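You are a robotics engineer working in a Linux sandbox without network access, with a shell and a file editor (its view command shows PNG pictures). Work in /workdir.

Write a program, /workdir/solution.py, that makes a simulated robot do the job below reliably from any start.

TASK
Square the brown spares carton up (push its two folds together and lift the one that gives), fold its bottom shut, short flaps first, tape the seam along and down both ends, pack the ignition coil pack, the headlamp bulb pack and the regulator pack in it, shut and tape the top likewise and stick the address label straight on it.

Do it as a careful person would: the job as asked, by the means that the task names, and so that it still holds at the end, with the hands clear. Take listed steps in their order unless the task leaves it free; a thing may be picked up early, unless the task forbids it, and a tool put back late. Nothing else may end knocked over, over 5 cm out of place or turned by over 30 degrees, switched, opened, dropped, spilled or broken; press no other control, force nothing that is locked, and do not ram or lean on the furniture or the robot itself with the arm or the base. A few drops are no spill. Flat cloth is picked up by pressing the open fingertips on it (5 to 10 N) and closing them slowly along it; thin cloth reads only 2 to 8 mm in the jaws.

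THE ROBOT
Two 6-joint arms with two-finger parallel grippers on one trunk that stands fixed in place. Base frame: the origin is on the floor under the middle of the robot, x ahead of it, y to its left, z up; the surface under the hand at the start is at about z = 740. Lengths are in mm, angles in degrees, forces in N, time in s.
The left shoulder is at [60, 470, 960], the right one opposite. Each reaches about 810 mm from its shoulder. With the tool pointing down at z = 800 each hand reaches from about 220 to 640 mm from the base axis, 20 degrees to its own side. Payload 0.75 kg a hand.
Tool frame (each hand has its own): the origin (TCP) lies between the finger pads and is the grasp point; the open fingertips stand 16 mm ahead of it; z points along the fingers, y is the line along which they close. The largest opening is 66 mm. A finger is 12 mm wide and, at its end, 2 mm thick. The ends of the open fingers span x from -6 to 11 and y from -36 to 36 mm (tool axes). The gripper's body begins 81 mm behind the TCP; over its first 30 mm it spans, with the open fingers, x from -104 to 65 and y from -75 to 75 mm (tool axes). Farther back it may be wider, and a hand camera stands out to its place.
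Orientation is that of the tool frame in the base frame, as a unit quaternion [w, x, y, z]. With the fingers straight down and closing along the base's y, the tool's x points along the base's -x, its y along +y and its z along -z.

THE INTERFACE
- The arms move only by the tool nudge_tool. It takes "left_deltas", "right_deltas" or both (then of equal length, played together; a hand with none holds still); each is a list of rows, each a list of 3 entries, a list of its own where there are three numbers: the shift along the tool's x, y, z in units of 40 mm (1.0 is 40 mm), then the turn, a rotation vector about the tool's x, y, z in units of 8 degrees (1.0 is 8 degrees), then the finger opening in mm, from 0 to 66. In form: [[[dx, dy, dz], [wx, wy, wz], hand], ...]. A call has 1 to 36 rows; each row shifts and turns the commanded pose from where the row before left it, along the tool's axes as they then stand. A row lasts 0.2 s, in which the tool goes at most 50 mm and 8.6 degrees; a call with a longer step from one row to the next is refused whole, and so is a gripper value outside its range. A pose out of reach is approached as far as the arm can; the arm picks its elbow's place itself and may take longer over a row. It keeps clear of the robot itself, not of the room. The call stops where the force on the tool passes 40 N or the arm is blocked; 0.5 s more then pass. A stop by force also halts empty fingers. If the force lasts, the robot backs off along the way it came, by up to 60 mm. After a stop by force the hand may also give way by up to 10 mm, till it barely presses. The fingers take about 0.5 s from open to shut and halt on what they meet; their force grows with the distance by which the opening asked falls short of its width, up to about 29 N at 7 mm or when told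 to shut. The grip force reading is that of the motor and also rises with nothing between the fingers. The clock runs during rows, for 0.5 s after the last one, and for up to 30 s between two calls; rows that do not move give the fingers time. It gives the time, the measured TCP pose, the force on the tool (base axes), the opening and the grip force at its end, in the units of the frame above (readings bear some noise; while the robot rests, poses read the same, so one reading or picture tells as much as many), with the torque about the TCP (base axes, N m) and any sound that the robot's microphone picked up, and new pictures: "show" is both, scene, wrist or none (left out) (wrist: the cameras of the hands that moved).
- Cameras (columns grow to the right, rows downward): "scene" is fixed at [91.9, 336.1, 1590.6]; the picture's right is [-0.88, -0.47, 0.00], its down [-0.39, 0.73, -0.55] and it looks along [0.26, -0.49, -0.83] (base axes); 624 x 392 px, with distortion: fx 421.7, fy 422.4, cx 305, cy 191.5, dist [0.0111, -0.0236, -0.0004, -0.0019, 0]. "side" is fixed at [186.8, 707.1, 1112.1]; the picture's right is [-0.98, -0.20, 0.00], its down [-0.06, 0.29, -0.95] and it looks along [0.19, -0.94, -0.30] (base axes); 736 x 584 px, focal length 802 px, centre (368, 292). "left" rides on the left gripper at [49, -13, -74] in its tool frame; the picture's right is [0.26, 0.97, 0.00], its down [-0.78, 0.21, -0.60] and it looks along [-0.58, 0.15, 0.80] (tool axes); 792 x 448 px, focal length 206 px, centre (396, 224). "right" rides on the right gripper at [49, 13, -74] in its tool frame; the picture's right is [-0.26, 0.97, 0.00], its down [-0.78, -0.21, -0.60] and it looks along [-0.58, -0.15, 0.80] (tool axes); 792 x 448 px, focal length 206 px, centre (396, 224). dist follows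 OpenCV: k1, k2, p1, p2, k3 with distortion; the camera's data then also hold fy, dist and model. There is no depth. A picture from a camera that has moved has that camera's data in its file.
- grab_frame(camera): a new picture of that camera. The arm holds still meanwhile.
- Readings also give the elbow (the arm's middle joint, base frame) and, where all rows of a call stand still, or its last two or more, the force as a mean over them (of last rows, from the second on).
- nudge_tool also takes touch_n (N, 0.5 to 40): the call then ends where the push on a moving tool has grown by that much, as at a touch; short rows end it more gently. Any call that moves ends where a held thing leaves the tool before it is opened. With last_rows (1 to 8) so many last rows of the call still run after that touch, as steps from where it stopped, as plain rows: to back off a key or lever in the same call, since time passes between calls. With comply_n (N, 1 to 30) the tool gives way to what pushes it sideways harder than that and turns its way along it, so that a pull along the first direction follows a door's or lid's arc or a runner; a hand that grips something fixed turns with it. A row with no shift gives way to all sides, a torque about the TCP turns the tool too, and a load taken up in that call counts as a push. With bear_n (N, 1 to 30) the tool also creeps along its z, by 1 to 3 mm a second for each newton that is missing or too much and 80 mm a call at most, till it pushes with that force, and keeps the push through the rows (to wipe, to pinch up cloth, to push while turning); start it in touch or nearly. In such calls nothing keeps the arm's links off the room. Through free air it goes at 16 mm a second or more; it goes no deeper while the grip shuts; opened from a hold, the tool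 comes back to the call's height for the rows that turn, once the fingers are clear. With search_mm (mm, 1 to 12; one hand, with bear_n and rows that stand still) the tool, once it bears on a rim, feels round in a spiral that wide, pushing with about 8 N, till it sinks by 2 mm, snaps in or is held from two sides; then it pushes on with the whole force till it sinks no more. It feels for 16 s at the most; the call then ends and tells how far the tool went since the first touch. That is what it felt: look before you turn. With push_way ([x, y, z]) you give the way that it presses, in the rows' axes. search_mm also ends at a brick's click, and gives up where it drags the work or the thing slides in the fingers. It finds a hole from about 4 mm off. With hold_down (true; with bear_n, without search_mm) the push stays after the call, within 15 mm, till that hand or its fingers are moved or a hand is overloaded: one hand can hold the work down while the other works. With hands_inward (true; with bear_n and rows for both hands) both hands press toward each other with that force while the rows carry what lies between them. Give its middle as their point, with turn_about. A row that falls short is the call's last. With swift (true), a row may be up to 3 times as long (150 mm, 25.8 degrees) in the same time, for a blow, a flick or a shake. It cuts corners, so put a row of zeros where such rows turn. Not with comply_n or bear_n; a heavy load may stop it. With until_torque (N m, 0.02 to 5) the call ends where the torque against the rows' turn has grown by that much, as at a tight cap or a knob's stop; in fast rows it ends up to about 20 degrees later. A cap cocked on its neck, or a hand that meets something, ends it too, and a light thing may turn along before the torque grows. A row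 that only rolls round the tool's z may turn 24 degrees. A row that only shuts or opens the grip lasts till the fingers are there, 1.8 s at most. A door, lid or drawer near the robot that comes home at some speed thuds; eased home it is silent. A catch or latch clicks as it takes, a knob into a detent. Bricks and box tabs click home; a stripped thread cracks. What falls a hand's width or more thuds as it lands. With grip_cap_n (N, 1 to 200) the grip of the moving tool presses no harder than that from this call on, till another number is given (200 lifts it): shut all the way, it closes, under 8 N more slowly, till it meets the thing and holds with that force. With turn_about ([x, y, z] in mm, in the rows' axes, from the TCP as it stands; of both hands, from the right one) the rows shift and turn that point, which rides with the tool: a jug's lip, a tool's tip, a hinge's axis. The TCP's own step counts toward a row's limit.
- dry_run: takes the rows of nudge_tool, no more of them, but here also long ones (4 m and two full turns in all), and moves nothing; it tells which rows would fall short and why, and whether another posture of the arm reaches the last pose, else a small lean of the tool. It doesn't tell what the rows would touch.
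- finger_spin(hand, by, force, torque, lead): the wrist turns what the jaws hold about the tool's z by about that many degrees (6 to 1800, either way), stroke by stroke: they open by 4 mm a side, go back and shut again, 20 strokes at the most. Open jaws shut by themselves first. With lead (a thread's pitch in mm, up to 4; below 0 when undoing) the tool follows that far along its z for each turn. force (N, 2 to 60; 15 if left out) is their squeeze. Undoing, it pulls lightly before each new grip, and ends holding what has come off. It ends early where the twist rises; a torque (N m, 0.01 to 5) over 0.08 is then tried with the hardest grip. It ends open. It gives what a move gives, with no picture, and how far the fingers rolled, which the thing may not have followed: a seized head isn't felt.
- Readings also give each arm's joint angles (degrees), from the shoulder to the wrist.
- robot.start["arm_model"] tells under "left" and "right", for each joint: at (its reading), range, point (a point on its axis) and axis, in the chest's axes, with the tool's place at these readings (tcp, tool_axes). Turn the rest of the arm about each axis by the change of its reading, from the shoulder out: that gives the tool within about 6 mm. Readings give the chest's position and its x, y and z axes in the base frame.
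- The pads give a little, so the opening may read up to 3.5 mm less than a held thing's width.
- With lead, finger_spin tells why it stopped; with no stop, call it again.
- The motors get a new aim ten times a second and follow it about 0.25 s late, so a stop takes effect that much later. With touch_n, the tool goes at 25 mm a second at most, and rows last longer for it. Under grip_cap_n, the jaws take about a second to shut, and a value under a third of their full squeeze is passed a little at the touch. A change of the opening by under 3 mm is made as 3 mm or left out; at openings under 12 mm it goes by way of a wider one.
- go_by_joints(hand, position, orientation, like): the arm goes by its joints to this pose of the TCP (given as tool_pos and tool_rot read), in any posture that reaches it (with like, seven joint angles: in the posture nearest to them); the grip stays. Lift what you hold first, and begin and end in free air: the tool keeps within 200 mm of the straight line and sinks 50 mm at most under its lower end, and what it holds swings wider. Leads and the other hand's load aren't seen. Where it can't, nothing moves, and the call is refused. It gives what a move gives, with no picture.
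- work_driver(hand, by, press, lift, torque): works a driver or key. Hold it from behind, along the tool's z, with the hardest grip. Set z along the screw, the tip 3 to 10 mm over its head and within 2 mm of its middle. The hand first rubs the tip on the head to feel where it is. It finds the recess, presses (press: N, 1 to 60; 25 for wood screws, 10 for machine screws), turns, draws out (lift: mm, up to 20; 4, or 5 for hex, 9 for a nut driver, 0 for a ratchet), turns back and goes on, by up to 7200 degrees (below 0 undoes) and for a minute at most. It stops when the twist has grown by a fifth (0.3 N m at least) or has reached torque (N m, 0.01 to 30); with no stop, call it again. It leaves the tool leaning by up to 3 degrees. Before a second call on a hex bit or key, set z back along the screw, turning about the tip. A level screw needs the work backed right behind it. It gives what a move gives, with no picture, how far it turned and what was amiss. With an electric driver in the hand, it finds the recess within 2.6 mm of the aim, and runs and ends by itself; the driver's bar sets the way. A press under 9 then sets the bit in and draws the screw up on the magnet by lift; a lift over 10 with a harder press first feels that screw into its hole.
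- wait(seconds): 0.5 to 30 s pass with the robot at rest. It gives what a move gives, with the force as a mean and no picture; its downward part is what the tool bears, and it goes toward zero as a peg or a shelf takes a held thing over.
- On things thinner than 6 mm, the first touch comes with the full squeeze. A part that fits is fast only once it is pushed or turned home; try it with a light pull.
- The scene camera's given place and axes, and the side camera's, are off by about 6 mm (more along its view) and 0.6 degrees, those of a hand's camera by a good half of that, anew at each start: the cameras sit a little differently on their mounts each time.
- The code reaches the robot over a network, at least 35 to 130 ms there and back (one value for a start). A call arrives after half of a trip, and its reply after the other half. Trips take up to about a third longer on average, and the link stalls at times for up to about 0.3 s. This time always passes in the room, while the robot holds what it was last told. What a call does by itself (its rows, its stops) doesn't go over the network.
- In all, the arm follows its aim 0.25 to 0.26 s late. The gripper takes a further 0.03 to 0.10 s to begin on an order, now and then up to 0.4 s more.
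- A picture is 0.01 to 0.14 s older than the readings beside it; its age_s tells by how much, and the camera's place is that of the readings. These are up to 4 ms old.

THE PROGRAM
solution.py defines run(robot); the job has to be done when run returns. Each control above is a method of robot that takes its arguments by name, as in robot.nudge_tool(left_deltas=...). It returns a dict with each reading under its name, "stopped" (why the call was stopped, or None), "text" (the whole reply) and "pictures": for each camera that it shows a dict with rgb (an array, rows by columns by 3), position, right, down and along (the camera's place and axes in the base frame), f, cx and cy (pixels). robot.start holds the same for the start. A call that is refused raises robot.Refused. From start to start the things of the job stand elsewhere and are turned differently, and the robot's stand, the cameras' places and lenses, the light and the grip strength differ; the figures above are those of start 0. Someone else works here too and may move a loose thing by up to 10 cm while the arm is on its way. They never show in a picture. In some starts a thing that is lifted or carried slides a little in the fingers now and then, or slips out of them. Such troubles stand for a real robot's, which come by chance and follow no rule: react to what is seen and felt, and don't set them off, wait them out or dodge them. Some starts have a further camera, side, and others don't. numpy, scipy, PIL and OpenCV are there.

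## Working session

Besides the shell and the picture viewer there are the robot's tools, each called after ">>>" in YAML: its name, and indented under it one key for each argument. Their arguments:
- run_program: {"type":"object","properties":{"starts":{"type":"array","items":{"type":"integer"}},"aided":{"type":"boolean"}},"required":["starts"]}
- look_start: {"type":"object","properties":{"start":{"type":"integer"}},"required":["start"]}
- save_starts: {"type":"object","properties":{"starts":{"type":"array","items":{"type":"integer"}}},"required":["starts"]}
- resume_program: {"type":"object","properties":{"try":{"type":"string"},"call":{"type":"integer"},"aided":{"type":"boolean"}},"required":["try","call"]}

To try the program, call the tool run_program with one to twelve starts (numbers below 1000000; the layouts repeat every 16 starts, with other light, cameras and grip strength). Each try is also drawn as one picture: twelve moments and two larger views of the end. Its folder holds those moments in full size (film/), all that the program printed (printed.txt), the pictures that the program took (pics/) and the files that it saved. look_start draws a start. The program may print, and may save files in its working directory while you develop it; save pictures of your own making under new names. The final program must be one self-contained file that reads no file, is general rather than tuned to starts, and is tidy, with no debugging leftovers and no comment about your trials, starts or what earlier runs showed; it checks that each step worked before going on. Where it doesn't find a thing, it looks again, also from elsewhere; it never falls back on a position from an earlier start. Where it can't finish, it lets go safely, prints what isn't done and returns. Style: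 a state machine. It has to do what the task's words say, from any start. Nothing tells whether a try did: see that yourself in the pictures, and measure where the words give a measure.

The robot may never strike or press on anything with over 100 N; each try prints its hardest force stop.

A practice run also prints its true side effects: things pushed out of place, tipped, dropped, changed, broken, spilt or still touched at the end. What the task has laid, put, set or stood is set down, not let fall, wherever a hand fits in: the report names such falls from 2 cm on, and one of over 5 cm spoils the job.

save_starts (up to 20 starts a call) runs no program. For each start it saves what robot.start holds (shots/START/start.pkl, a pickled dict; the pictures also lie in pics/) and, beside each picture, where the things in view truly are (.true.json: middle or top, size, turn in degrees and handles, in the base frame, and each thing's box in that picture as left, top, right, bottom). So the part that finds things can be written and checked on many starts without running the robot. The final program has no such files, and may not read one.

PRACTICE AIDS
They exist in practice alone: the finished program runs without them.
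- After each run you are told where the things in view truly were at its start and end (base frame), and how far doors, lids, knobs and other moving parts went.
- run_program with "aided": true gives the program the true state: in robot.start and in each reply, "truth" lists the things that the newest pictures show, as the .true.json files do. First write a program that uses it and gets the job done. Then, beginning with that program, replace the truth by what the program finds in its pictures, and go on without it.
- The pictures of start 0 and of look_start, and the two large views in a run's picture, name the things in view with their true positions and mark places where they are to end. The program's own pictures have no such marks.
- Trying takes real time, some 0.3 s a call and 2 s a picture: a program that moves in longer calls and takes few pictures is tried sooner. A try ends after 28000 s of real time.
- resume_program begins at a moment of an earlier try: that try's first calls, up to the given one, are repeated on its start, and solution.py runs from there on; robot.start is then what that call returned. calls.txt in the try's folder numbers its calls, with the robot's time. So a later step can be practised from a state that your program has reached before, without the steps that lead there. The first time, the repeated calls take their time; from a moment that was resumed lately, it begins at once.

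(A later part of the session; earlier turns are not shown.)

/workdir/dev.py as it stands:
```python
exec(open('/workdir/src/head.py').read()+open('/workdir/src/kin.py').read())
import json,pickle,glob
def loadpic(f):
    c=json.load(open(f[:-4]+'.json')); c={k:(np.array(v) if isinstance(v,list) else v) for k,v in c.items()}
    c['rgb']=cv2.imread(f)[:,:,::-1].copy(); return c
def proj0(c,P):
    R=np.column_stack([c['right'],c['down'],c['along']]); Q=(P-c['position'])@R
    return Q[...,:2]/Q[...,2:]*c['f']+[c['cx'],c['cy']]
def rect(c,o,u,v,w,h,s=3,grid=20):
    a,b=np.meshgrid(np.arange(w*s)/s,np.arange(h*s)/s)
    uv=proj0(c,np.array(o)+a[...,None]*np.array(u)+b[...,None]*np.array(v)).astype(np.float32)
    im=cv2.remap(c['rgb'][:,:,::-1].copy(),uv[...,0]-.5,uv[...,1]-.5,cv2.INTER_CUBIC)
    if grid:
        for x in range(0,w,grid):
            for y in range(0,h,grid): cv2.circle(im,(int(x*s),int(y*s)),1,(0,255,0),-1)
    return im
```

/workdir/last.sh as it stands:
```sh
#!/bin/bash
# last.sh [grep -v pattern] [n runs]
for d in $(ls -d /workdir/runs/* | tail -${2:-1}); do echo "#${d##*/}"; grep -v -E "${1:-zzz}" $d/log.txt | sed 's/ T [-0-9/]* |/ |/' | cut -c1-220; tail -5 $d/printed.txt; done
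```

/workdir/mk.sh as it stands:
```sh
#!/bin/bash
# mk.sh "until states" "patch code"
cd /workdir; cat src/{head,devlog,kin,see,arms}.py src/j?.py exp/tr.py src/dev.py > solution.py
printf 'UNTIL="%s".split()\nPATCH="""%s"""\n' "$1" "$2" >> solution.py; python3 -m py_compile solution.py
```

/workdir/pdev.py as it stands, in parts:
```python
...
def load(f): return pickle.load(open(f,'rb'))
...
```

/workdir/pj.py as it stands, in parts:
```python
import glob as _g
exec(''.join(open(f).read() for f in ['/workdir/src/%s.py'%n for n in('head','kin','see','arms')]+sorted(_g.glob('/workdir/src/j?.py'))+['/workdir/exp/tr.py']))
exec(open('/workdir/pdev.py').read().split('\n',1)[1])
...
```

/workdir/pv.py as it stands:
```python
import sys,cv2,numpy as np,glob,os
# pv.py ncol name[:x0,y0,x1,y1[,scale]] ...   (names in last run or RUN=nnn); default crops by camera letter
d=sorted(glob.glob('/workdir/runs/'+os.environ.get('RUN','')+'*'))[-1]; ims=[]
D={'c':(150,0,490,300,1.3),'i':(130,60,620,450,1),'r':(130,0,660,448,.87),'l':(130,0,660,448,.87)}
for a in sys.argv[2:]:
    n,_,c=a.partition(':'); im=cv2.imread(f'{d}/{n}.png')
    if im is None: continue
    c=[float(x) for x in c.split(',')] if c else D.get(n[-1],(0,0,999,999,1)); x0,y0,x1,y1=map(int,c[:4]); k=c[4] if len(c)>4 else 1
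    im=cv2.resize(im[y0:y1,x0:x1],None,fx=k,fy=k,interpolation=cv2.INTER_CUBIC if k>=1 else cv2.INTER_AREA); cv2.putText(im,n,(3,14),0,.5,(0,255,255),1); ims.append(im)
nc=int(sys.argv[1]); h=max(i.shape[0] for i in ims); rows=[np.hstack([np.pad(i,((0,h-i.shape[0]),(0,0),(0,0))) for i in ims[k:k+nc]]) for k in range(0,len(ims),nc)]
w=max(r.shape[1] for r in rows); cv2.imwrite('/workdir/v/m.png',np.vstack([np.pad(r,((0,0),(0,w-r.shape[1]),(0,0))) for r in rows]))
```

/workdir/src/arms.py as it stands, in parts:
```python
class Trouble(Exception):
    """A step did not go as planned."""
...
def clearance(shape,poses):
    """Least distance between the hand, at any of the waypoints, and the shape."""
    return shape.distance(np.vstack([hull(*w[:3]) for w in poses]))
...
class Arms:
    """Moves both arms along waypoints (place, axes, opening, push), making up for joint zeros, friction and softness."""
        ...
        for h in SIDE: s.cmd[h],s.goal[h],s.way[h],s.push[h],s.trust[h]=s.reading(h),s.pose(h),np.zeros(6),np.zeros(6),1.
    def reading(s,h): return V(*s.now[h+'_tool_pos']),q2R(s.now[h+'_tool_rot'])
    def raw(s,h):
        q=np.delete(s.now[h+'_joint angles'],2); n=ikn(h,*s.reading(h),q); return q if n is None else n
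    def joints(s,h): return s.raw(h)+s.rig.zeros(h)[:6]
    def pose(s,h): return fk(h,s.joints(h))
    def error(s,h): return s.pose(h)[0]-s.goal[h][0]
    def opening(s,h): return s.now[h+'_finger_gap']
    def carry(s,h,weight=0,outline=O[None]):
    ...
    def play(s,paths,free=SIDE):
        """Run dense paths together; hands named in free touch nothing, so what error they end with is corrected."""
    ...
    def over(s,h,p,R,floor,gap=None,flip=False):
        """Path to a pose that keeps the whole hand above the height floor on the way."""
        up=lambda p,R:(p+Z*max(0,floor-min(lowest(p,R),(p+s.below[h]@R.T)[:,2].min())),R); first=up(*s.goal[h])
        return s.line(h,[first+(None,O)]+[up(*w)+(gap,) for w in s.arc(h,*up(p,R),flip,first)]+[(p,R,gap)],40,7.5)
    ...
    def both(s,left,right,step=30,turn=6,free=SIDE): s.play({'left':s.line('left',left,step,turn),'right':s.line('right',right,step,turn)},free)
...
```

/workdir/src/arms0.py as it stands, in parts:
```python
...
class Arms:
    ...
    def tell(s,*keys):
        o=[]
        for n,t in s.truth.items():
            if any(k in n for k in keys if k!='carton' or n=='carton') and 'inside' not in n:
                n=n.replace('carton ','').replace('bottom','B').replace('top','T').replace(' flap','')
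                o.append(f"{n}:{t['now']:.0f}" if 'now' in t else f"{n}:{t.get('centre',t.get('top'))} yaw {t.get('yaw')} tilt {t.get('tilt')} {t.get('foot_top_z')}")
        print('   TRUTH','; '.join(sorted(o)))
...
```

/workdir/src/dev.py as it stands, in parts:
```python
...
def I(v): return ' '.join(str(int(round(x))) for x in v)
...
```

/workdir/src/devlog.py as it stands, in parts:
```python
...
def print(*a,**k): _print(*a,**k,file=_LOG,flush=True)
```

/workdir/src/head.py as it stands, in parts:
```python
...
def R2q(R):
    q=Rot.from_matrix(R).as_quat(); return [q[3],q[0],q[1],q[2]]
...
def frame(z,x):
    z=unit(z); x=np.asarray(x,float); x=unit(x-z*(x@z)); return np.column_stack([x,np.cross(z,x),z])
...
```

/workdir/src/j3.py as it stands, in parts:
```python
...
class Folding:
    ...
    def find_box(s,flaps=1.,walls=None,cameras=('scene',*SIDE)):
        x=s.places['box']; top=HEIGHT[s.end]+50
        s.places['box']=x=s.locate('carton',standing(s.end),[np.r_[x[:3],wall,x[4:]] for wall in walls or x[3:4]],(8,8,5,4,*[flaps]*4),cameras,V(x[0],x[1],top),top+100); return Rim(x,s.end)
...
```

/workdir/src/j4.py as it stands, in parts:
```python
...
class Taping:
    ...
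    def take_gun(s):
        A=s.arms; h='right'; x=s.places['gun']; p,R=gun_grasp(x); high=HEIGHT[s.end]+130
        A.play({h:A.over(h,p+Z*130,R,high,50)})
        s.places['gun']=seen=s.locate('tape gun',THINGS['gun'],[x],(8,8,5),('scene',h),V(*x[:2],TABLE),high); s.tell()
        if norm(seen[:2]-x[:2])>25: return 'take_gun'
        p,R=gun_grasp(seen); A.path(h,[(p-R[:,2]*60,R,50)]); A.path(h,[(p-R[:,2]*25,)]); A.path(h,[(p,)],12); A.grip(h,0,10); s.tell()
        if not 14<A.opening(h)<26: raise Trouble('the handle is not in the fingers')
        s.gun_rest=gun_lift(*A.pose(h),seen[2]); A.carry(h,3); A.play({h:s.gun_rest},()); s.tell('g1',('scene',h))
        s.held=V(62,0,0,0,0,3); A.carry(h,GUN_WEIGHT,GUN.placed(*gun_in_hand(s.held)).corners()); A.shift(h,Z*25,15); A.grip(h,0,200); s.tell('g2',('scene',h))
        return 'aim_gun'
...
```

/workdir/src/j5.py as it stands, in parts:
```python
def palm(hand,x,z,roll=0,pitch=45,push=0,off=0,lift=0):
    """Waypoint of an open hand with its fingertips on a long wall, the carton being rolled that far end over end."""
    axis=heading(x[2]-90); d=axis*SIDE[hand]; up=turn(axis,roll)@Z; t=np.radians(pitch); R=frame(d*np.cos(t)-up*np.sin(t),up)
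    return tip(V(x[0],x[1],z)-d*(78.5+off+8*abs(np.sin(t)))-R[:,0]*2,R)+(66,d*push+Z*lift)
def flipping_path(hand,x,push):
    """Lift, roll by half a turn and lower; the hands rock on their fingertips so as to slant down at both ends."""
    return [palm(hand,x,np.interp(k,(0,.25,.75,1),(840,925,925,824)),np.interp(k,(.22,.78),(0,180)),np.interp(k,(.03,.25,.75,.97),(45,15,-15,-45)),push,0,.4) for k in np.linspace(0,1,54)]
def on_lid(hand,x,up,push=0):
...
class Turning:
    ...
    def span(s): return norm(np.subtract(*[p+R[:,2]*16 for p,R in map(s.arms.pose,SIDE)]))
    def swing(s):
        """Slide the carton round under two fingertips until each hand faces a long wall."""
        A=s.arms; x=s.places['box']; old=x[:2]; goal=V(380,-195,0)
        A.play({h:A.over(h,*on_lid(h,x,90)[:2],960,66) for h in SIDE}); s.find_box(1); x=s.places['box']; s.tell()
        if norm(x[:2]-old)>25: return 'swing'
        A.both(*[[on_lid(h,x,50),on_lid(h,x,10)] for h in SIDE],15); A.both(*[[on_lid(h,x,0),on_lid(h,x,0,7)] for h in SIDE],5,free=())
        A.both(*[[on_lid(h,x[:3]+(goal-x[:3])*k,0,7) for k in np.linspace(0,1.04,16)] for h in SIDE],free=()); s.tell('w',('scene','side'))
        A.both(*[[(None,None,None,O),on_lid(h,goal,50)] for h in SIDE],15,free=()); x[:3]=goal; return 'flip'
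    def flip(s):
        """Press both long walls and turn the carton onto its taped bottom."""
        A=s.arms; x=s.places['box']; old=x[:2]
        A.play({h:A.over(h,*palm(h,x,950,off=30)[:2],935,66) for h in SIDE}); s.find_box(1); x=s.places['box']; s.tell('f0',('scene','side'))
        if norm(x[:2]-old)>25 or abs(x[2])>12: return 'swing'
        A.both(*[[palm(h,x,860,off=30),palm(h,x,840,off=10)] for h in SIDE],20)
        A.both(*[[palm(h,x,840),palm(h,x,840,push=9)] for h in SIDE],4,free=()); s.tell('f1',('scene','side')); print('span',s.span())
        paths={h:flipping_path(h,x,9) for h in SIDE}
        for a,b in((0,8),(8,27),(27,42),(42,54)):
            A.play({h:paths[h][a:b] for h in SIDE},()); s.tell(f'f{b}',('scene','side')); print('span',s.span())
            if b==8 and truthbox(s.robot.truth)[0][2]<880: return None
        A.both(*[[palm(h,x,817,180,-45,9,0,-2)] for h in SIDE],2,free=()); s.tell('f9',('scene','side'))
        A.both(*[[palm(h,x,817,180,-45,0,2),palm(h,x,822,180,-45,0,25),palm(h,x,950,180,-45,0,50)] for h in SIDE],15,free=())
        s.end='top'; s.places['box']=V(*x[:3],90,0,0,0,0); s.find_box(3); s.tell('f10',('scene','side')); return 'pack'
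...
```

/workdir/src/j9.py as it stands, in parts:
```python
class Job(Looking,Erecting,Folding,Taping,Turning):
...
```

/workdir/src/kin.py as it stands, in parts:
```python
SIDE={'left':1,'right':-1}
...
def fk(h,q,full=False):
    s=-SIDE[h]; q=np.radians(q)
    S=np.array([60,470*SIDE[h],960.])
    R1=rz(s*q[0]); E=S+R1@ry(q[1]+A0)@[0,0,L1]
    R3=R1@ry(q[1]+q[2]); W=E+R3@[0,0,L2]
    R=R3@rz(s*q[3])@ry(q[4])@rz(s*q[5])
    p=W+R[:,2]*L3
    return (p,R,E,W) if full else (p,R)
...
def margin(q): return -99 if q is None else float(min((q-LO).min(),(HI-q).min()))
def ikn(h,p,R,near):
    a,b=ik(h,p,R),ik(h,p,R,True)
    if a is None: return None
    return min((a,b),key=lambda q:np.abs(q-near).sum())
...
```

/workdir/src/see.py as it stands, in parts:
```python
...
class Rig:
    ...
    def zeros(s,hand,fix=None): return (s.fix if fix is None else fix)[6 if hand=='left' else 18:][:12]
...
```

```bash
cd /workdir; cat > mock.py <<'E'
"""mock.py run state-index state [n states] [patch]: run the states kinematically, to catch errors and reach failures"""
import sys,re,glob,pickle
src=''.join(open(f'src/{n}.py').read() for n in('head','kin','see','arms'))
job=''.join(open(f).read() for f in sorted(glob.glob('src/j?.py')))
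exec(compile(src+job.replace('raise Trouble(','warn(').replace("if b==8 and","if 0 and"),'all','exec')); LINES=(src+job).split('\n')
def warn(m): print('   warn:',m)
d=pickle.load(open(glob.glob(f'runs/{sys.argv[1]}*/job.pkl')[0],'rb')); j,a,r,n,T,_=pickle.loads(list(d.values())[int(sys.argv[2])])
class Fake:
    n=0; rows=0; start=a['now']; Refused=KeyError
    def nudge_tool(s,**k):
        A=JOB.arms; now=dict(A.now,stopped=None,text='snap'); s.n+=1; s.rows+=max(len(v) for a,v in k.items() if 'deltas' in a)+2.5
        for h in SIDE:
            if h+'_deltas' in k:
                q=ikn(h,*A.goal[h],A.joints(h))-JOB.rig.zeros(h)[:6]; p,R=fk(h,q); now.update({h+'_tool_pos':p,h+'_tool_rot':R2q(R),h+'_joint angles':np.insert(q,2,0),h+'_finger_gap':A.gap[h]})
        return now
    def wait(s,**k): return JOB.arms.now
JOB=Job(Fake()); JOB.__dict__.update(j); JOB.arms.__dict__.update(a); JOB.rig.__dict__.update(r); JOB.state=sys.argv[3]
Job.tell=lambda *a:None; Job.view=lambda *a:None; Job.locate=lambda s,w,m,g,*a,**k:np.array(g[0],float); Job.find_gun_in_hand=lambda s:None; Job.find_held=lambda s,*a:a[-1]
_c=Arms.commands; LEAST={}
def commands(s,h,path):
    out=_c(s,h,path); q=s.joints(h)
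    for w in path: n=ikn(h,*w[:2],q); LEAST[h]=min(LEAST.get(h,99),margin(n)); LEAST['jump']=max(LEAST.get('jump',0),np.abs(n-q).max()); q=n
    LEAST['stand']=min(LEAST.get('stand',99),clearance(STAND,[w[:2] for w in path])); return out
Arms.commands=commands
if len(sys.argv)>5: exec(sys.argv[5])
import traceback
try:
    for i in range(int(sys.argv[4]) if len(sys.argv)>4 else 1):
        st=JOB.state; LEAST.clear(); JOB.state=getattr(JOB,st)(); print(st,'calls',JOB.robot.n,'t',round(JOB.robot.rows*.2),{k:round(v) for k,v in LEAST.items()})
        if not JOB.state: break
except Exception as e:
    for f in traceback.extract_tb(e.__traceback__)[1:]: print(f.name,'|',LINES[f.lineno-1].strip()[:130] if f.filename=='all' else '')
    print(repr(e))
E
sed -i 's/old=x\[:2\]; goal=V(380,-195,0)/old=x[:2]; goal=np.r_[380,-195,0,x[3:]]/; s/on_lid(h,x\[:3\]+(goal-x\[:3\])\*k,0,7)/on_lid(h,x+(goal-x)*k,0,7)/; s/x\[:3\]=goal; return/x[:3]=goal[:3]; return/' src/j5.py; python3 mock.py 080 -1 swing 2
```

```text
swing calls 5 t 17 {'left': 32, 'jump': 6, 'stand': 83, 'right': 33}
span 171.14213562373104
span 167.3248726798812
span 157.19758122962932
span 160.75122683219706
span 165.48528137423878
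flip calls 14 t 46 {'left': 20, 'jump': 12, 'stand': 91, 'right': 32}
```

```bash
cd /workdir; ./mk.sh 'pack' "JOB.places['board']=V(389,44,15); JOB.state='swing'"
```

```text
(no output)
```

>>> resume_program:
  try: "080_start10"
  call: 207
  aided: true

```text
start 10: the program ran to its end; ended at 367 s after 24 calls; force stops 0; side effects: pk carton is still touched; pk carton back is still touched; picture: runs/088_start10/film.png
truly, at the start (base frame, mm): brown spares carton middle [472.0, -208.0, 742.0], turned -94.0 degrees; ignition coil pack middle [372.0, 110.0, 770.0], turned -75.0 degrees; brown spares carton inside top [428.0, -205.0, 818.0], turned -94.0 degrees; headlamp bulb pack middle [356.0, -6.0, 771.0], turned -75.0 degrees; regulator pack middle [443.0, 17.0, 767.0], turned -75.0 degrees; address label middle [567.0, 110.0, 815.0], turned -80.0 degrees; brown spares carton back bottom flap middle [374.0, -352.0, 751.0], turned to 0.0 degrees (shut 90.0, open 0.0); small goods board middle [389.0, 44.0, 744.0], turned -75.0 degrees; brown spares carton front bottom flap middle [384.0, -202.0, 742.0], turned to 0.0 degrees (shut 90.0, open 0.0); brown spares carton back wall middle [463.0, -358.0, 751.0], turned to 178.0 degrees (shut 90.0, open 0.0); brown spares carton left bottom flap middle [390.0, -168.0, 748.0], turned to 0.0 degrees (shut 90.0, open 0.0); brown spares carton left wall middle [475.0, -173.0, 748.0], turned to 2.0 degrees (shut 90.0, open 0.0); brown spares carton back top flap middle [551.0, -364.0, 751.0], turned to 0.0 degrees (shut 90.0, open 0.0); brown spares carton front top flap middle [561.0, -214.0, 742.0], turned to 0.0 degrees (shut 90.0, open 0.0); brown spares carton left top flap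 middle [559.0, -179.0, 748.0], turned to 0.0 degrees (shut 90.0, open 0.0); label feeder middle [593.0, 115.0, 777.0], turned -80.0 degrees
truly, at the end (base frame, mm): brown spares carton middle [373.0, -254.0, 866.0], turned -10.0 degrees; ignition coil pack middle [372.0, 110.0, 770.0], turned -75.0 degrees; brown spares carton inside top [387.0, -179.0, 911.0], turned -10.0 degrees; headlamp bulb pack middle [358.0, -7.0, 771.0], turned -75.0 degrees; regulator pack middle [443.0, 17.0, 767.0], turned -75.0 degrees; address label middle [567.0, 110.0, 815.0], turned -80.0 degrees; brown spares carton back wall middle [408.0, -105.0, 866.0], turned to 92.5 degrees (shut 90.0, open 0.0); brown spares carton front bottom flap middle [380.0, -217.0, 917.0], turned to 90.4 degrees (shut 90.0, open 0.0); brown spares carton back bottom flap middle [401.0, -142.0, 917.0], turned to 90.5 degrees (shut 90.0, open 0.0); brown spares carton back top flap middle [408.0, -105.0, 778.0], turned to 1.2 degrees (shut 90.0, open 0.0); brown spares carton front top flap middle [373.0, -255.0, 778.0], turned to -0.6 degrees (shut 90.0, open 0.0); brown spares carton left bottom flap middle [318.0, -168.0, 910.0], turned to 94.4 degrees (shut 90.0, open 0.0); brown spares carton right bottom flap middle [464.0, -191.0, 909.0], turned to 96.3 degrees (shut 90.0, open 0.0); brown spares carton right wall middle [501.0, -200.0, 866.0], turned to 87.5 degrees (shut 90.0, open 0.0); brown spares carton left wall middle [281.0, -159.0, 866.0], turned to 87.5 degrees (shut 90.0, open 0.0); brown spares carton right top flap middle [501.0, -200.0, 782.0], turned to -0.0 degrees (shut 90.0, open 0.0)
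truly, parts that move: brown spares carton back bottom flap turns from 90 (shut) to 0 (open) degrees: 0 at the start, 0 to 90.5 on the way, 90.5 at the end; brown spares carton front bottom flap turns from 90 (shut) to 0 (open) degrees: 0 at the start, 0 to 90.4 on the way, 90.4 at the end; brown spares carton back wall turns from 90 (shut) to 0 (open) degrees: 178 at the start, 92.5 to 178 on the way, 92.5 at the end; brown spares carton left bottom flap turns from 90 (shut) to 0 (open) degrees: 0 at the start, 0 to 94.4 on the way, 94.4 at the end; brown spares carton left wall turns from 90 (shut) to 0 (open) degrees: 2 at the start, 2 to 87.5 on the way, 87.5 at the end; brown spares carton back top flap turns from 90 (shut) to 0 (open) degrees: 0 at the start, 0 to 1.7 on the way, 1.2 at the end; brown spares carton front top flap turns from 90 (shut) to 0 (open) degrees: 0 at the start, -7.3 to 0.5 on the way, -0.6 at the end; brown spares carton left top flap turns from 90 (shut) to 0 (open) degrees: 0 at the start, 0 to 0 on the way, 0 at the end
```

```bash
cd /workdir; ./last.sh; python3 pv.py 3 f8i f27i f42i f54i f9i f10c 2>/dev/null
```

```text
#088_start10
resumed (np.float64(0.20000000000004547), '/workdir/runs/080_start10/job.pkl')
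== swing call 207 t=333 real=0
   found 211 [347.3, -217.3, -41.2, 87.2, 88.5, 90.0, 90.0, 90.0] [1. 1.] 0.62
   T  c 345 -213 866 l -41/-0 hz -1.00 th 88 B 90/90/94/96 | l e 0 -1 0 f 0 0 0 g66 r e -3 -1 -3 f 0 1 3 g66
   T w c 396 -182 866 l -16/0 hz -1.00 th 88 B 90/90/94/96 | l e 21 12 -1 f -4 -5 -8 g0 r e 0 -11 0 f 3 7 -10 g0
== flip call 218 t=352 real=21
   found 222 [391.2, -183.9, -10.6, 86.5, 88.2, 91.4, 90.0, 90.0] [0.9 0.8] 0.56
   T f0 c 391 -180 866 l -11/-0 hz -1.00 th 88 B 90/90/94/96 | l e 0 0 -4 f 0 0 0 g66 r e -2 0 0 f 0 0 0 g66
   T f1 c 391 -180 866 l -11/-0 hz -1.00 th 88 B 90/90/94/96 | l e 1 0 0 f -1 -10 0 g66 r e 0 1 0 f 2 8 0 g66
span 170.2329904071538
   T f8 c 391 -179 866 l -11/0 hz -1.00 th 88 B 90/90/94/96 | l e 3 0 -5 f -2 -8 0 g66 r e -1 1 1 f 2 8 -1 g66
span 167.03461685499443
== end call 231 t=366 real=40
```

```bash
cd /workdir; python3 pv.py 2 f1i:150,60,736,480,1.2 f8i:150,60,736,480,1.2 f1c:200,20,560,300,1.9 f8c:200,20,560,300,1.9; tail -8 runs/088*/calls.txt | cut -c1-200
```

```text
224 359.4 s grab_frame
225 361.4 s nudge_tool
226 363.9 s nudge_tool
227 364.0 s grab_frame
228 364.1 s grab_frame
229 366.4 s nudge_tool
230 366.5 s grab_frame
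231 366.6 s grab_frame
```

View /workdir/v/m.png

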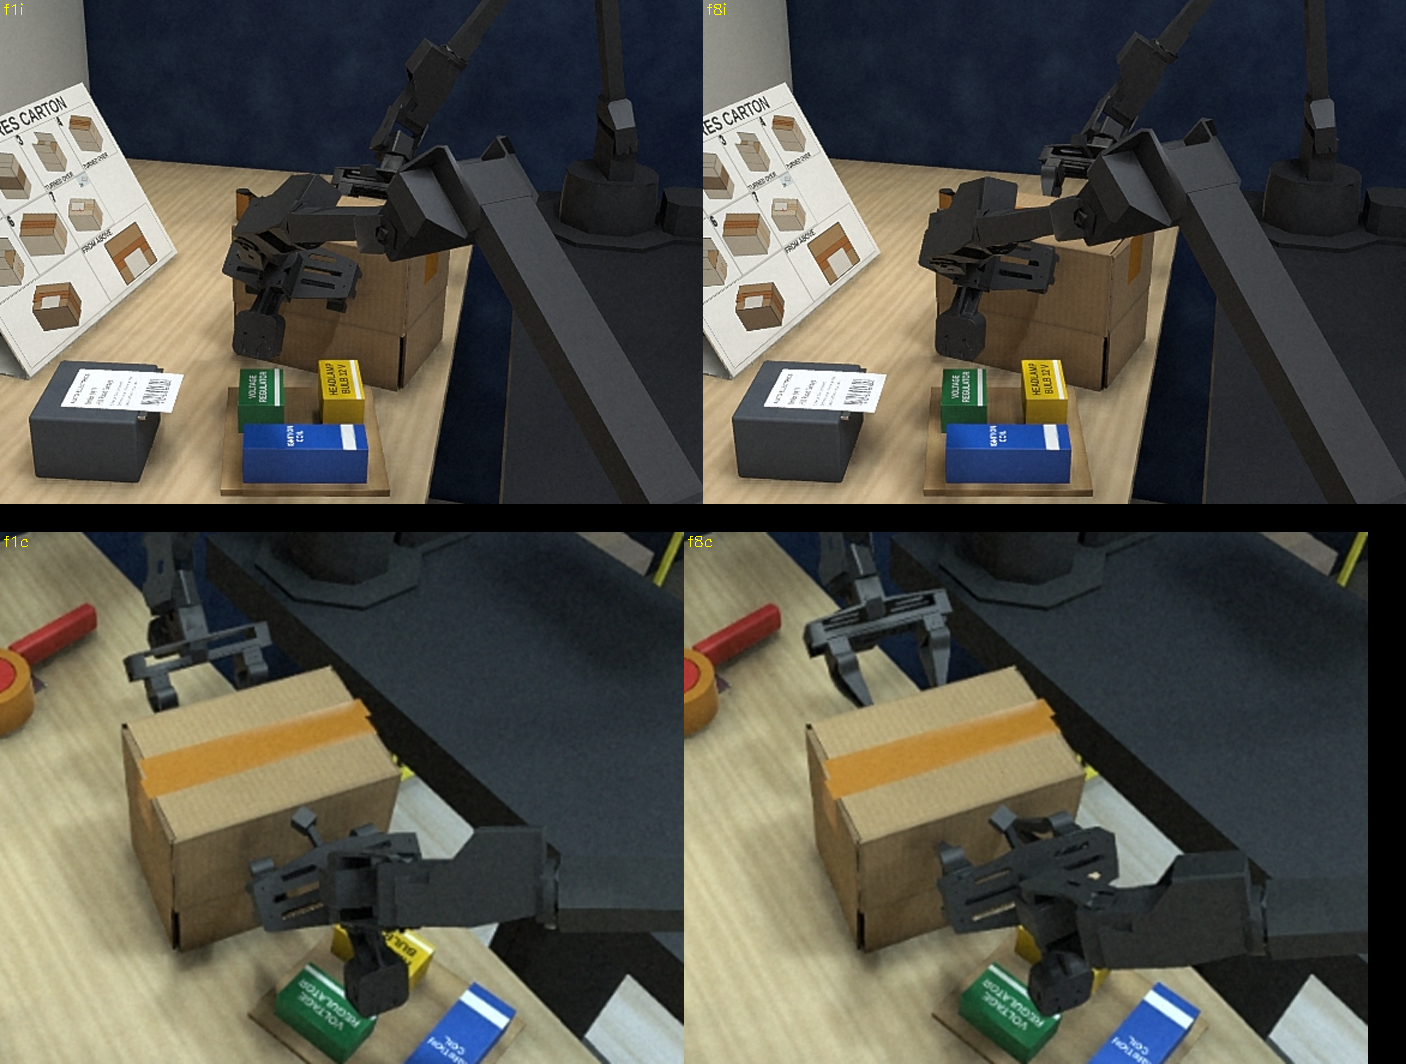

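```bash
cd /workdir; cat > exp/x.py <<'E'
def g(s):
    A=s.arms; x=s.places['box']
    A.play({h:A.over(h,*palm(h,x,950,off=30)[:2],935,66) for h in SIDE}); s.find_box(1); x=s.places['box']
    A.both(*[[palm(h,x,880,off=30),palm(h,x,865,off=10)] for h in SIDE],20); return 'k'
def k(s):
    A=s.arms; x=s.places['box']
    for pitch,F in((45,20),(20,9),(8,9)):
        z=865 if pitch>10 else 890; P=lambda h,up,F=0,off=0:palm(h,x,z+up,0,pitch,F,off)
        if pitch<10: P=lambda h,up,F=0,off=0:palm(h,x,z+up,0,pitch if h=='right' else 20,F,off)
        A.both(*[[P(h,0,0,10)] for h in SIDE],10); A.both(*[[P(h,0),P(h,0,F)] for h in SIDE],4,free=()); s.tell()
        A.both(*[[P(h,18,F)] for h in SIDE],3,free=()); s.tell(); print(s.span())
        A.both(*[[P(h,0,F),P(h,0),P(h,0,0,10)] for h in SIDE],6,free=())
    A.both(*[[palm(h,x,865,0,30,0,10),palm(h,x,865,0,30,0,0)] for h in SIDE],5)
    for up in(0,5,5):
        p,R=A.reading('right'); mid=(A.reading('left')[0]+p)/2
        r=s.robot.nudge_tool(**{h+'_deltas':[[(A.reading(h)[1].T@Z*up/40).tolist(),[0,0,0],66]]*5 for h in SIDE},bear_n=9,hands_inward=True,turn_about=(R.T@(mid-p)).tolist())
        A.now=r; print('hands',I([A.pose(h)[0][2] for h in SIDE]),s.span(),r['left_force'],r['right_force']); s.tell(f'b{up}',('scene','side'))
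Job.g=g; Job.k=k; JOB.state='g'
E
./mk.sh 'pack' "$(cat exp/x.py)"
```

```text
(no output)
```

>>> resume_program:
  try: "088_start10"
  call: 218
  aided: true

```text
start 10: the program ran to its end; ended at 398 s after 33 calls; force stops 0; side effects: pk carton is still touched; pk carton back is still touched; pk carton does not stay where it was left; picture: runs/089_start10/film.png
truly, at the start (base frame, mm): brown spares carton middle [472.0, -208.0, 742.0], turned -94.0 degrees; ignition coil pack middle [372.0, 110.0, 770.0], turned -75.0 degrees; brown spares carton inside top [428.0, -205.0, 818.0], turned -94.0 degrees; headlamp bulb pack middle [356.0, -6.0, 771.0], turned -75.0 degrees; regulator pack middle [443.0, 17.0, 767.0], turned -75.0 degrees; address label middle [567.0, 110.0, 815.0], turned -80.0 degrees; brown spares carton back bottom flap middle [374.0, -352.0, 751.0], turned to 0.0 degrees (shut 90.0, open 0.0); small goods board middle [389.0, 44.0, 744.0], turned -75.0 degrees; brown spares carton front bottom flap middle [384.0, -202.0, 742.0], turned to 0.0 degrees (shut 90.0, open 0.0); brown spares carton back wall middle [463.0, -358.0, 751.0], turned to 178.0 degrees (shut 90.0, open 0.0); brown spares carton left bottom flap middle [390.0, -168.0, 748.0], turned to 0.0 degrees (shut 90.0, open 0.0); brown spares carton left wall middle [475.0, -173.0, 748.0], turned to 2.0 degrees (shut 90.0, open 0.0); brown spares carton back top flap middle [551.0, -364.0, 751.0], turned to 0.0 degrees (shut 90.0, open 0.0); brown spares carton front top flap middle [561.0, -214.0, 742.0], turned to 0.0 degrees (shut 90.0, open 0.0); brown spares carton left top flap middle [559.0, -179.0, 748.0], turned to 0.0 degrees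 (shut 90.0, open 0.0); label feeder middle [593.0, 115.0, 777.0], turned -80.0 degrees
truly, at the end (base frame, mm): brown spares carton middle [370.0, -247.0, 870.0], turned -13.0 degrees; ignition coil pack middle [372.0, 110.0, 770.0], turned -75.0 degrees; brown spares carton inside top [388.0, -171.0, 913.0], turned -13.0 degrees; headlamp bulb pack middle [358.0, -7.0, 771.0], turned -75.0 degrees; regulator pack middle [443.0, 17.0, 767.0], turned -75.0 degrees; address label middle [567.0, 110.0, 815.0], turned -80.0 degrees; brown spares carton back wall middle [412.0, -99.0, 866.0], turned to 92.6 degrees (shut 90.0, open 0.0); brown spares carton front bottom flap middle [379.0, -209.0, 919.0], turned to 90.3 degrees (shut 90.0, open 0.0); brown spares carton back bottom flap middle [403.0, -135.0, 918.0], turned to 90.4 degrees (shut 90.0, open 0.0); brown spares carton right bottom flap middle [463.0, -188.0, 911.0], turned to 96.1 degrees (shut 90.0, open 0.0); brown spares carton back top flap middle [411.0, -101.0, 778.0], turned to 0.3 degrees (shut 90.0, open 0.0); brown spares carton left bottom flap middle [319.0, -157.0, 912.0], turned to 94.2 degrees (shut 90.0, open 0.0); brown spares carton front top flap middle [369.0, -249.0, 781.0], turned to -0.2 degrees (shut 90.0, open 0.0); brown spares carton right wall middle [500.0, -199.0, 868.0], turned to 87.5 degrees (shut 90.0, open 0.0); brown spares carton left wall middle [282.0, -147.0, 868.0], turned to 87.5 degrees (shut 90.0, open 0.0); brown spares carton right top flap middle [499.0, -201.0, 783.0], turned to -0.0 degrees (shut 90.0, open 0.0)
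truly, parts that move: brown spares carton back bottom flap turns from 90 (shut) to 0 (open) degrees: 0 at the start, 0 to 90.5 on the way, 90.4 at the end; brown spares carton front bottom flap turns from 90 (shut) to 0 (open) degrees: 0 at the start, 0 to 90.4 on the way, 90.3 at the end; brown spares carton back wall turns from 90 (shut) to 0 (open) degrees: 178 at the start, 92.5 to 178 on the way, 92.6 at the end; brown spares carton left bottom flap turns from 90 (shut) to 0 (open) degrees: 0 at the start, 0 to 94.4 on the way, 94.2 at the end; brown spares carton left wall turns from 90 (shut) to 0 (open) degrees: 2 at the start, 2 to 87.5 on the way, 87.5 at the end; brown spares carton back top flap turns from 90 (shut) to 0 (open) degrees: 0 at the start, 0 to 1.7 on the way, 0.3 at the end; brown spares carton front top flap turns from 90 (shut) to 0 (open) degrees: 0 at the start, -7.3 to 0.5 on the way, -0.2 at the end; brown spares carton left top flap turns from 90 (shut) to 0 (open) degrees: 0 at the start, 0 to 0 on the way, 0 at the end
```

```bash
cd /workdir; ./last.sh
```

```text
#089_start10
resumed (np.float64(0.20000000000004547), '/workdir/runs/088_start10/job.pkl')
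== g call 218 t=352 real=0
   found 222 [391.4, -183.8, -10.6, 86.8, 89.0, 91.7, 90.0, 90.0] [0.9 0.8] 0.54
== k call 223 t=361 real=9
   T  c 391 -179 866 l -10/-0 hz -1.00 th 88 B 90/90/94/96 | l e 5 0 1 f -5 -20 -1 g66 r e 0 2 1 f 6 20 -2 g66
   T  c 391 -179 867 l -10/0 hz -1.00 th 88 B 90/90/94/96 | l e 3 1 -7 f -5 -18 1 g66 r e -2 3 3 f 7 20 -5 g66
170.27952807621594
   T  c 391 -180 866 l -10/-0 hz -1.00 th 88 B 90/90/94/96 | l e 1 0 -2 f -2 -10 0 g66 r e 2 0 0 f 1 8 0 g66
   T  c 391 -180 866 l -10/-0 hz -1.00 th 88 B 90/90/94/96 | l e 1 0 -7 f -2 -8 1 g66 r e -1 0 1 f 4 10 0 g66
164.3332374682325
   T  c 393 -180 866 l -11/-0 hz -1.00 th 88 B 90/90/94/96 | l e 2 1 2 f -2 -9 -1 g66 r e 3 0 0 f 1 8 0 g66
   T  c 386 -181 878 l -10/-0 hz -1.00 th 88 B 90/90/94/96 | l e 2 1 -5 f -2 -8 0 g66 r e -2 1 -2 f 4 9 0 g66
162.471699792215
hands 869 870 168.37964093908326 [-13.1, 22.0, 3.3] [-3.6, -10.7, 2.2]
   T b0 c 392 -177 866 l -12/0 hz -1.00 th 88 B 90/90/94/96 | l e 18 1 -2 f -3 -1 4 g66 r e 6 2 -2 f -13 -11 9 g66
hands 878 885 170.02555599018586 [-3.5, 13.7, -4.8] [-3.9, -12.0, -7.4]
   T b5 c 392 -176 866 l -12/0 hz -1.00 th 87 B 90/90/94/96 | l e 24 2 7 f 0 -9 5 g66 r e 6 3 14 f -5 -5 8 g66
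hands 896 907 171.01535404799577 [1.8, 13.8, -7.6] [-5.4, -14.9, -6.8]
   T b5 c 391 -173 868 l -13/0 hz -1.00 th 87 B 90/90/94/96 | l e 34 2 24 f 3 -21 4 g66 r e 8 6 36 f 3 1 6 g66
== end call 251 t=398 real=73
```

```bash
cd /workdir
python3 - <<'E'
s=open('/workdir/src/j5.py').read()
s=s.replace("R=frame(d*np.cos(t)-up*np.sin(t),up)","R=frame(d*np.cos(t)-up*np.sin(t),-SIDE[hand]*up)")
s=s.replace('''    return [palm(hand,x,np.interp(k,(0,.25,.75,1),(840,925,925,824)),np.interp(k,(.22,.78),(0,180)),np.interp(k,(.03,.25,.75,.97),(45,15,-15,-45)),push,0,.4) for k in np.linspace(0,1,54)]''',
'''    pitch=lambda k:np.interp(k,(.03,.25,.4,.6,.75,.97),(45,15,6*SIDE[hand],6*SIDE[hand],-15,-45))
    return [palm(hand,x,np.interp(k,(0,.25,.75,1),(840,925,925,824)),np.interp(k,(.22,.78),(0,180)),pitch(k),push,0,.4) for k in np.linspace(0,1,54)]''')
s=s.replace("A.over(h,*palm(h,x,950,off=30)[:2],935,66)","A.over(h,*palm(h,x,950,off=30)[:2],935,66,h=='left')")
s=s.replace("abs(x[2])>12","abs(x[2])>15")
open('/workdir/src/j5.py','w').write(s)
E
python3 mock.py 088 -1 flip 1 "JOB.places['box'][:3]=391,-184,-11" | tail -1;  ./mk.sh 'pack' ""
```

```text
Trouble('the left hand cannot reach [406. -90. 928.]')
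```

>>> resume_program:
  try: "088_start10"
  call: 218
  aided: true

```text
start 10: the program ran to its end; ended at 369 s after 13 calls; force stops 0; side effects: pk carton is still touched; pk carton back is still touched; picture: runs/090_start10/film.png
truly, at the start (base frame, mm): brown spares carton middle [472.0, -208.0, 742.0], turned -94.0 degrees; ignition coil pack middle [372.0, 110.0, 770.0], turned -75.0 degrees; brown spares carton inside top [428.0, -205.0, 818.0], turned -94.0 degrees; headlamp bulb pack middle [356.0, -6.0, 771.0], turned -75.0 degrees; regulator pack middle [443.0, 17.0, 767.0], turned -75.0 degrees; address label middle [567.0, 110.0, 815.0], turned -80.0 degrees; brown spares carton back bottom flap middle [374.0, -352.0, 751.0], turned to 0.0 degrees (shut 90.0, open 0.0); small goods board middle [389.0, 44.0, 744.0], turned -75.0 degrees; brown spares carton front bottom flap middle [384.0, -202.0, 742.0], turned to 0.0 degrees (shut 90.0, open 0.0); brown spares carton back wall middle [463.0, -358.0, 751.0], turned to 178.0 degrees (shut 90.0, open 0.0); brown spares carton left bottom flap middle [390.0, -168.0, 748.0], turned to 0.0 degrees (shut 90.0, open 0.0); brown spares carton left wall middle [475.0, -173.0, 748.0], turned to 2.0 degrees (shut 90.0, open 0.0); brown spares carton back top flap middle [551.0, -364.0, 751.0], turned to 0.0 degrees (shut 90.0, open 0.0); brown spares carton front top flap middle [561.0, -214.0, 742.0], turned to 0.0 degrees (shut 90.0, open 0.0); brown spares carton left top flap middle [559.0, -179.0, 748.0], turned to 0.0 degrees (shut 90.0, open 0.0); label feeder middle [593.0, 115.0, 777.0], turned -80.0 degrees
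truly, at the end (base frame, mm): brown spares carton middle [374.0, -254.0, 866.0], turned -11.0 degrees; ignition coil pack middle [372.0, 110.0, 770.0], turned -75.0 degrees; brown spares carton inside top [388.0, -179.0, 911.0], turned -11.0 degrees; headlamp bulb pack middle [358.0, -7.0, 771.0], turned -75.0 degrees; regulator pack middle [443.0, 17.0, 767.0], turned -75.0 degrees; address label middle [567.0, 110.0, 815.0], turned -80.0 degrees; brown spares carton back wall middle [409.0, -105.0, 866.0], turned to 92.5 degrees (shut 90.0, open 0.0); brown spares carton back bottom flap middle [402.0, -142.0, 917.0], turned to 90.5 degrees (shut 90.0, open 0.0); brown spares carton front bottom flap middle [381.0, -217.0, 917.0], turned to 90.4 degrees (shut 90.0, open 0.0); brown spares carton front top flap middle [374.0, -255.0, 778.0], turned to -0.7 degrees (shut 90.0, open 0.0); brown spares carton back top flap middle [409.0, -105.0, 778.0], turned to 1.1 degrees (shut 90.0, open 0.0); brown spares carton right bottom flap middle [465.0, -192.0, 909.0], turned to 96.3 degrees (shut 90.0, open 0.0); brown spares carton left bottom flap middle [319.0, -167.0, 910.0], turned to 94.4 degrees (shut 90.0, open 0.0); brown spares carton left wall middle [282.0, -159.0, 866.0], turned to 87.5 degrees (shut 90.0, open 0.0); brown spares carton right wall middle [502.0, -200.0, 866.0], turned to 87.5 degrees (shut 90.0, open 0.0); brown spares carton left top flap middle [282.0, -159.0, 782.0], turned to 0.0 degrees (shut 90.0, open 0.0)
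truly, parts that move: brown spares carton back bottom flap turns from 90 (shut) to 0 (open) degrees: 0 at the start, 0 to 90.5 on the way, 90.5 at the end; brown spares carton front bottom flap turns from 90 (shut) to 0 (open) degrees: 0 at the start, 0 to 90.4 on the way, 90.4 at the end; brown spares carton back wall turns from 90 (shut) to 0 (open) degrees: 178 at the start, 92.5 to 178 on the way, 92.5 at the end; brown spares carton left bottom flap turns from 90 (shut) to 0 (open) degrees: 0 at the start, 0 to 94.4 on the way, 94.4 at the end; brown spares carton left wall turns from 90 (shut) to 0 (open) degrees: 2 at the start, 2 to 87.5 on the way, 87.5 at the end; brown spares carton back top flap turns from 90 (shut) to 0 (open) degrees: 0 at the start, 0 to 1.7 on the way, 1.1 at the end; brown spares carton front top flap turns from 90 (shut) to 0 (open) degrees: 0 at the start, -0.8 to 0 on the way, -0.7 at the end; brown spares carton left top flap turns from 90 (shut) to 0 (open) degrees: 0 at the start, 0 to 0 on the way, 0 at the end
```

```bash
cd /workdir; ./last.sh; python3 pv.py 3 f8i f27i f42i f54i f9i f10c 2>/dev/null
```

```text
#090_start10
resumed (np.float64(0.20000000000004547), '/workdir/runs/088_start10/job.pkl')
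== flip call 218 t=352 real=0
   found 222 [392.2, -183.9, -11.1, 86.5, 85.5, 90.2, 90.0, 90.0] [0.9 0.8] 0.46
   T f0 c 391 -180 866 l -11/-0 hz -1.00 th 88 B 90/90/94/96 | l e 4 0 -4 f 0 0 1 g66 r e -1 -1 1 f 0 1 -1 g66
   T f1 c 391 -180 866 l -11/-0 hz -1.00 th 88 B 90/90/94/96 | l e -1 -1 0 f -1 -9 0 g66 r e 1 1 0 f 1 7 0 g66
span 165.69202283215066
   T f8 c 392 -180 866 l -11/-0 hz -1.00 th 88 B 90/90/94/96 | l e 1 -1 -6 f -3 -5 1 g66 r e -2 1 0 f 4 9 -2 g66
span 164.1748531160313
== end call 231 t=368 real=24
```

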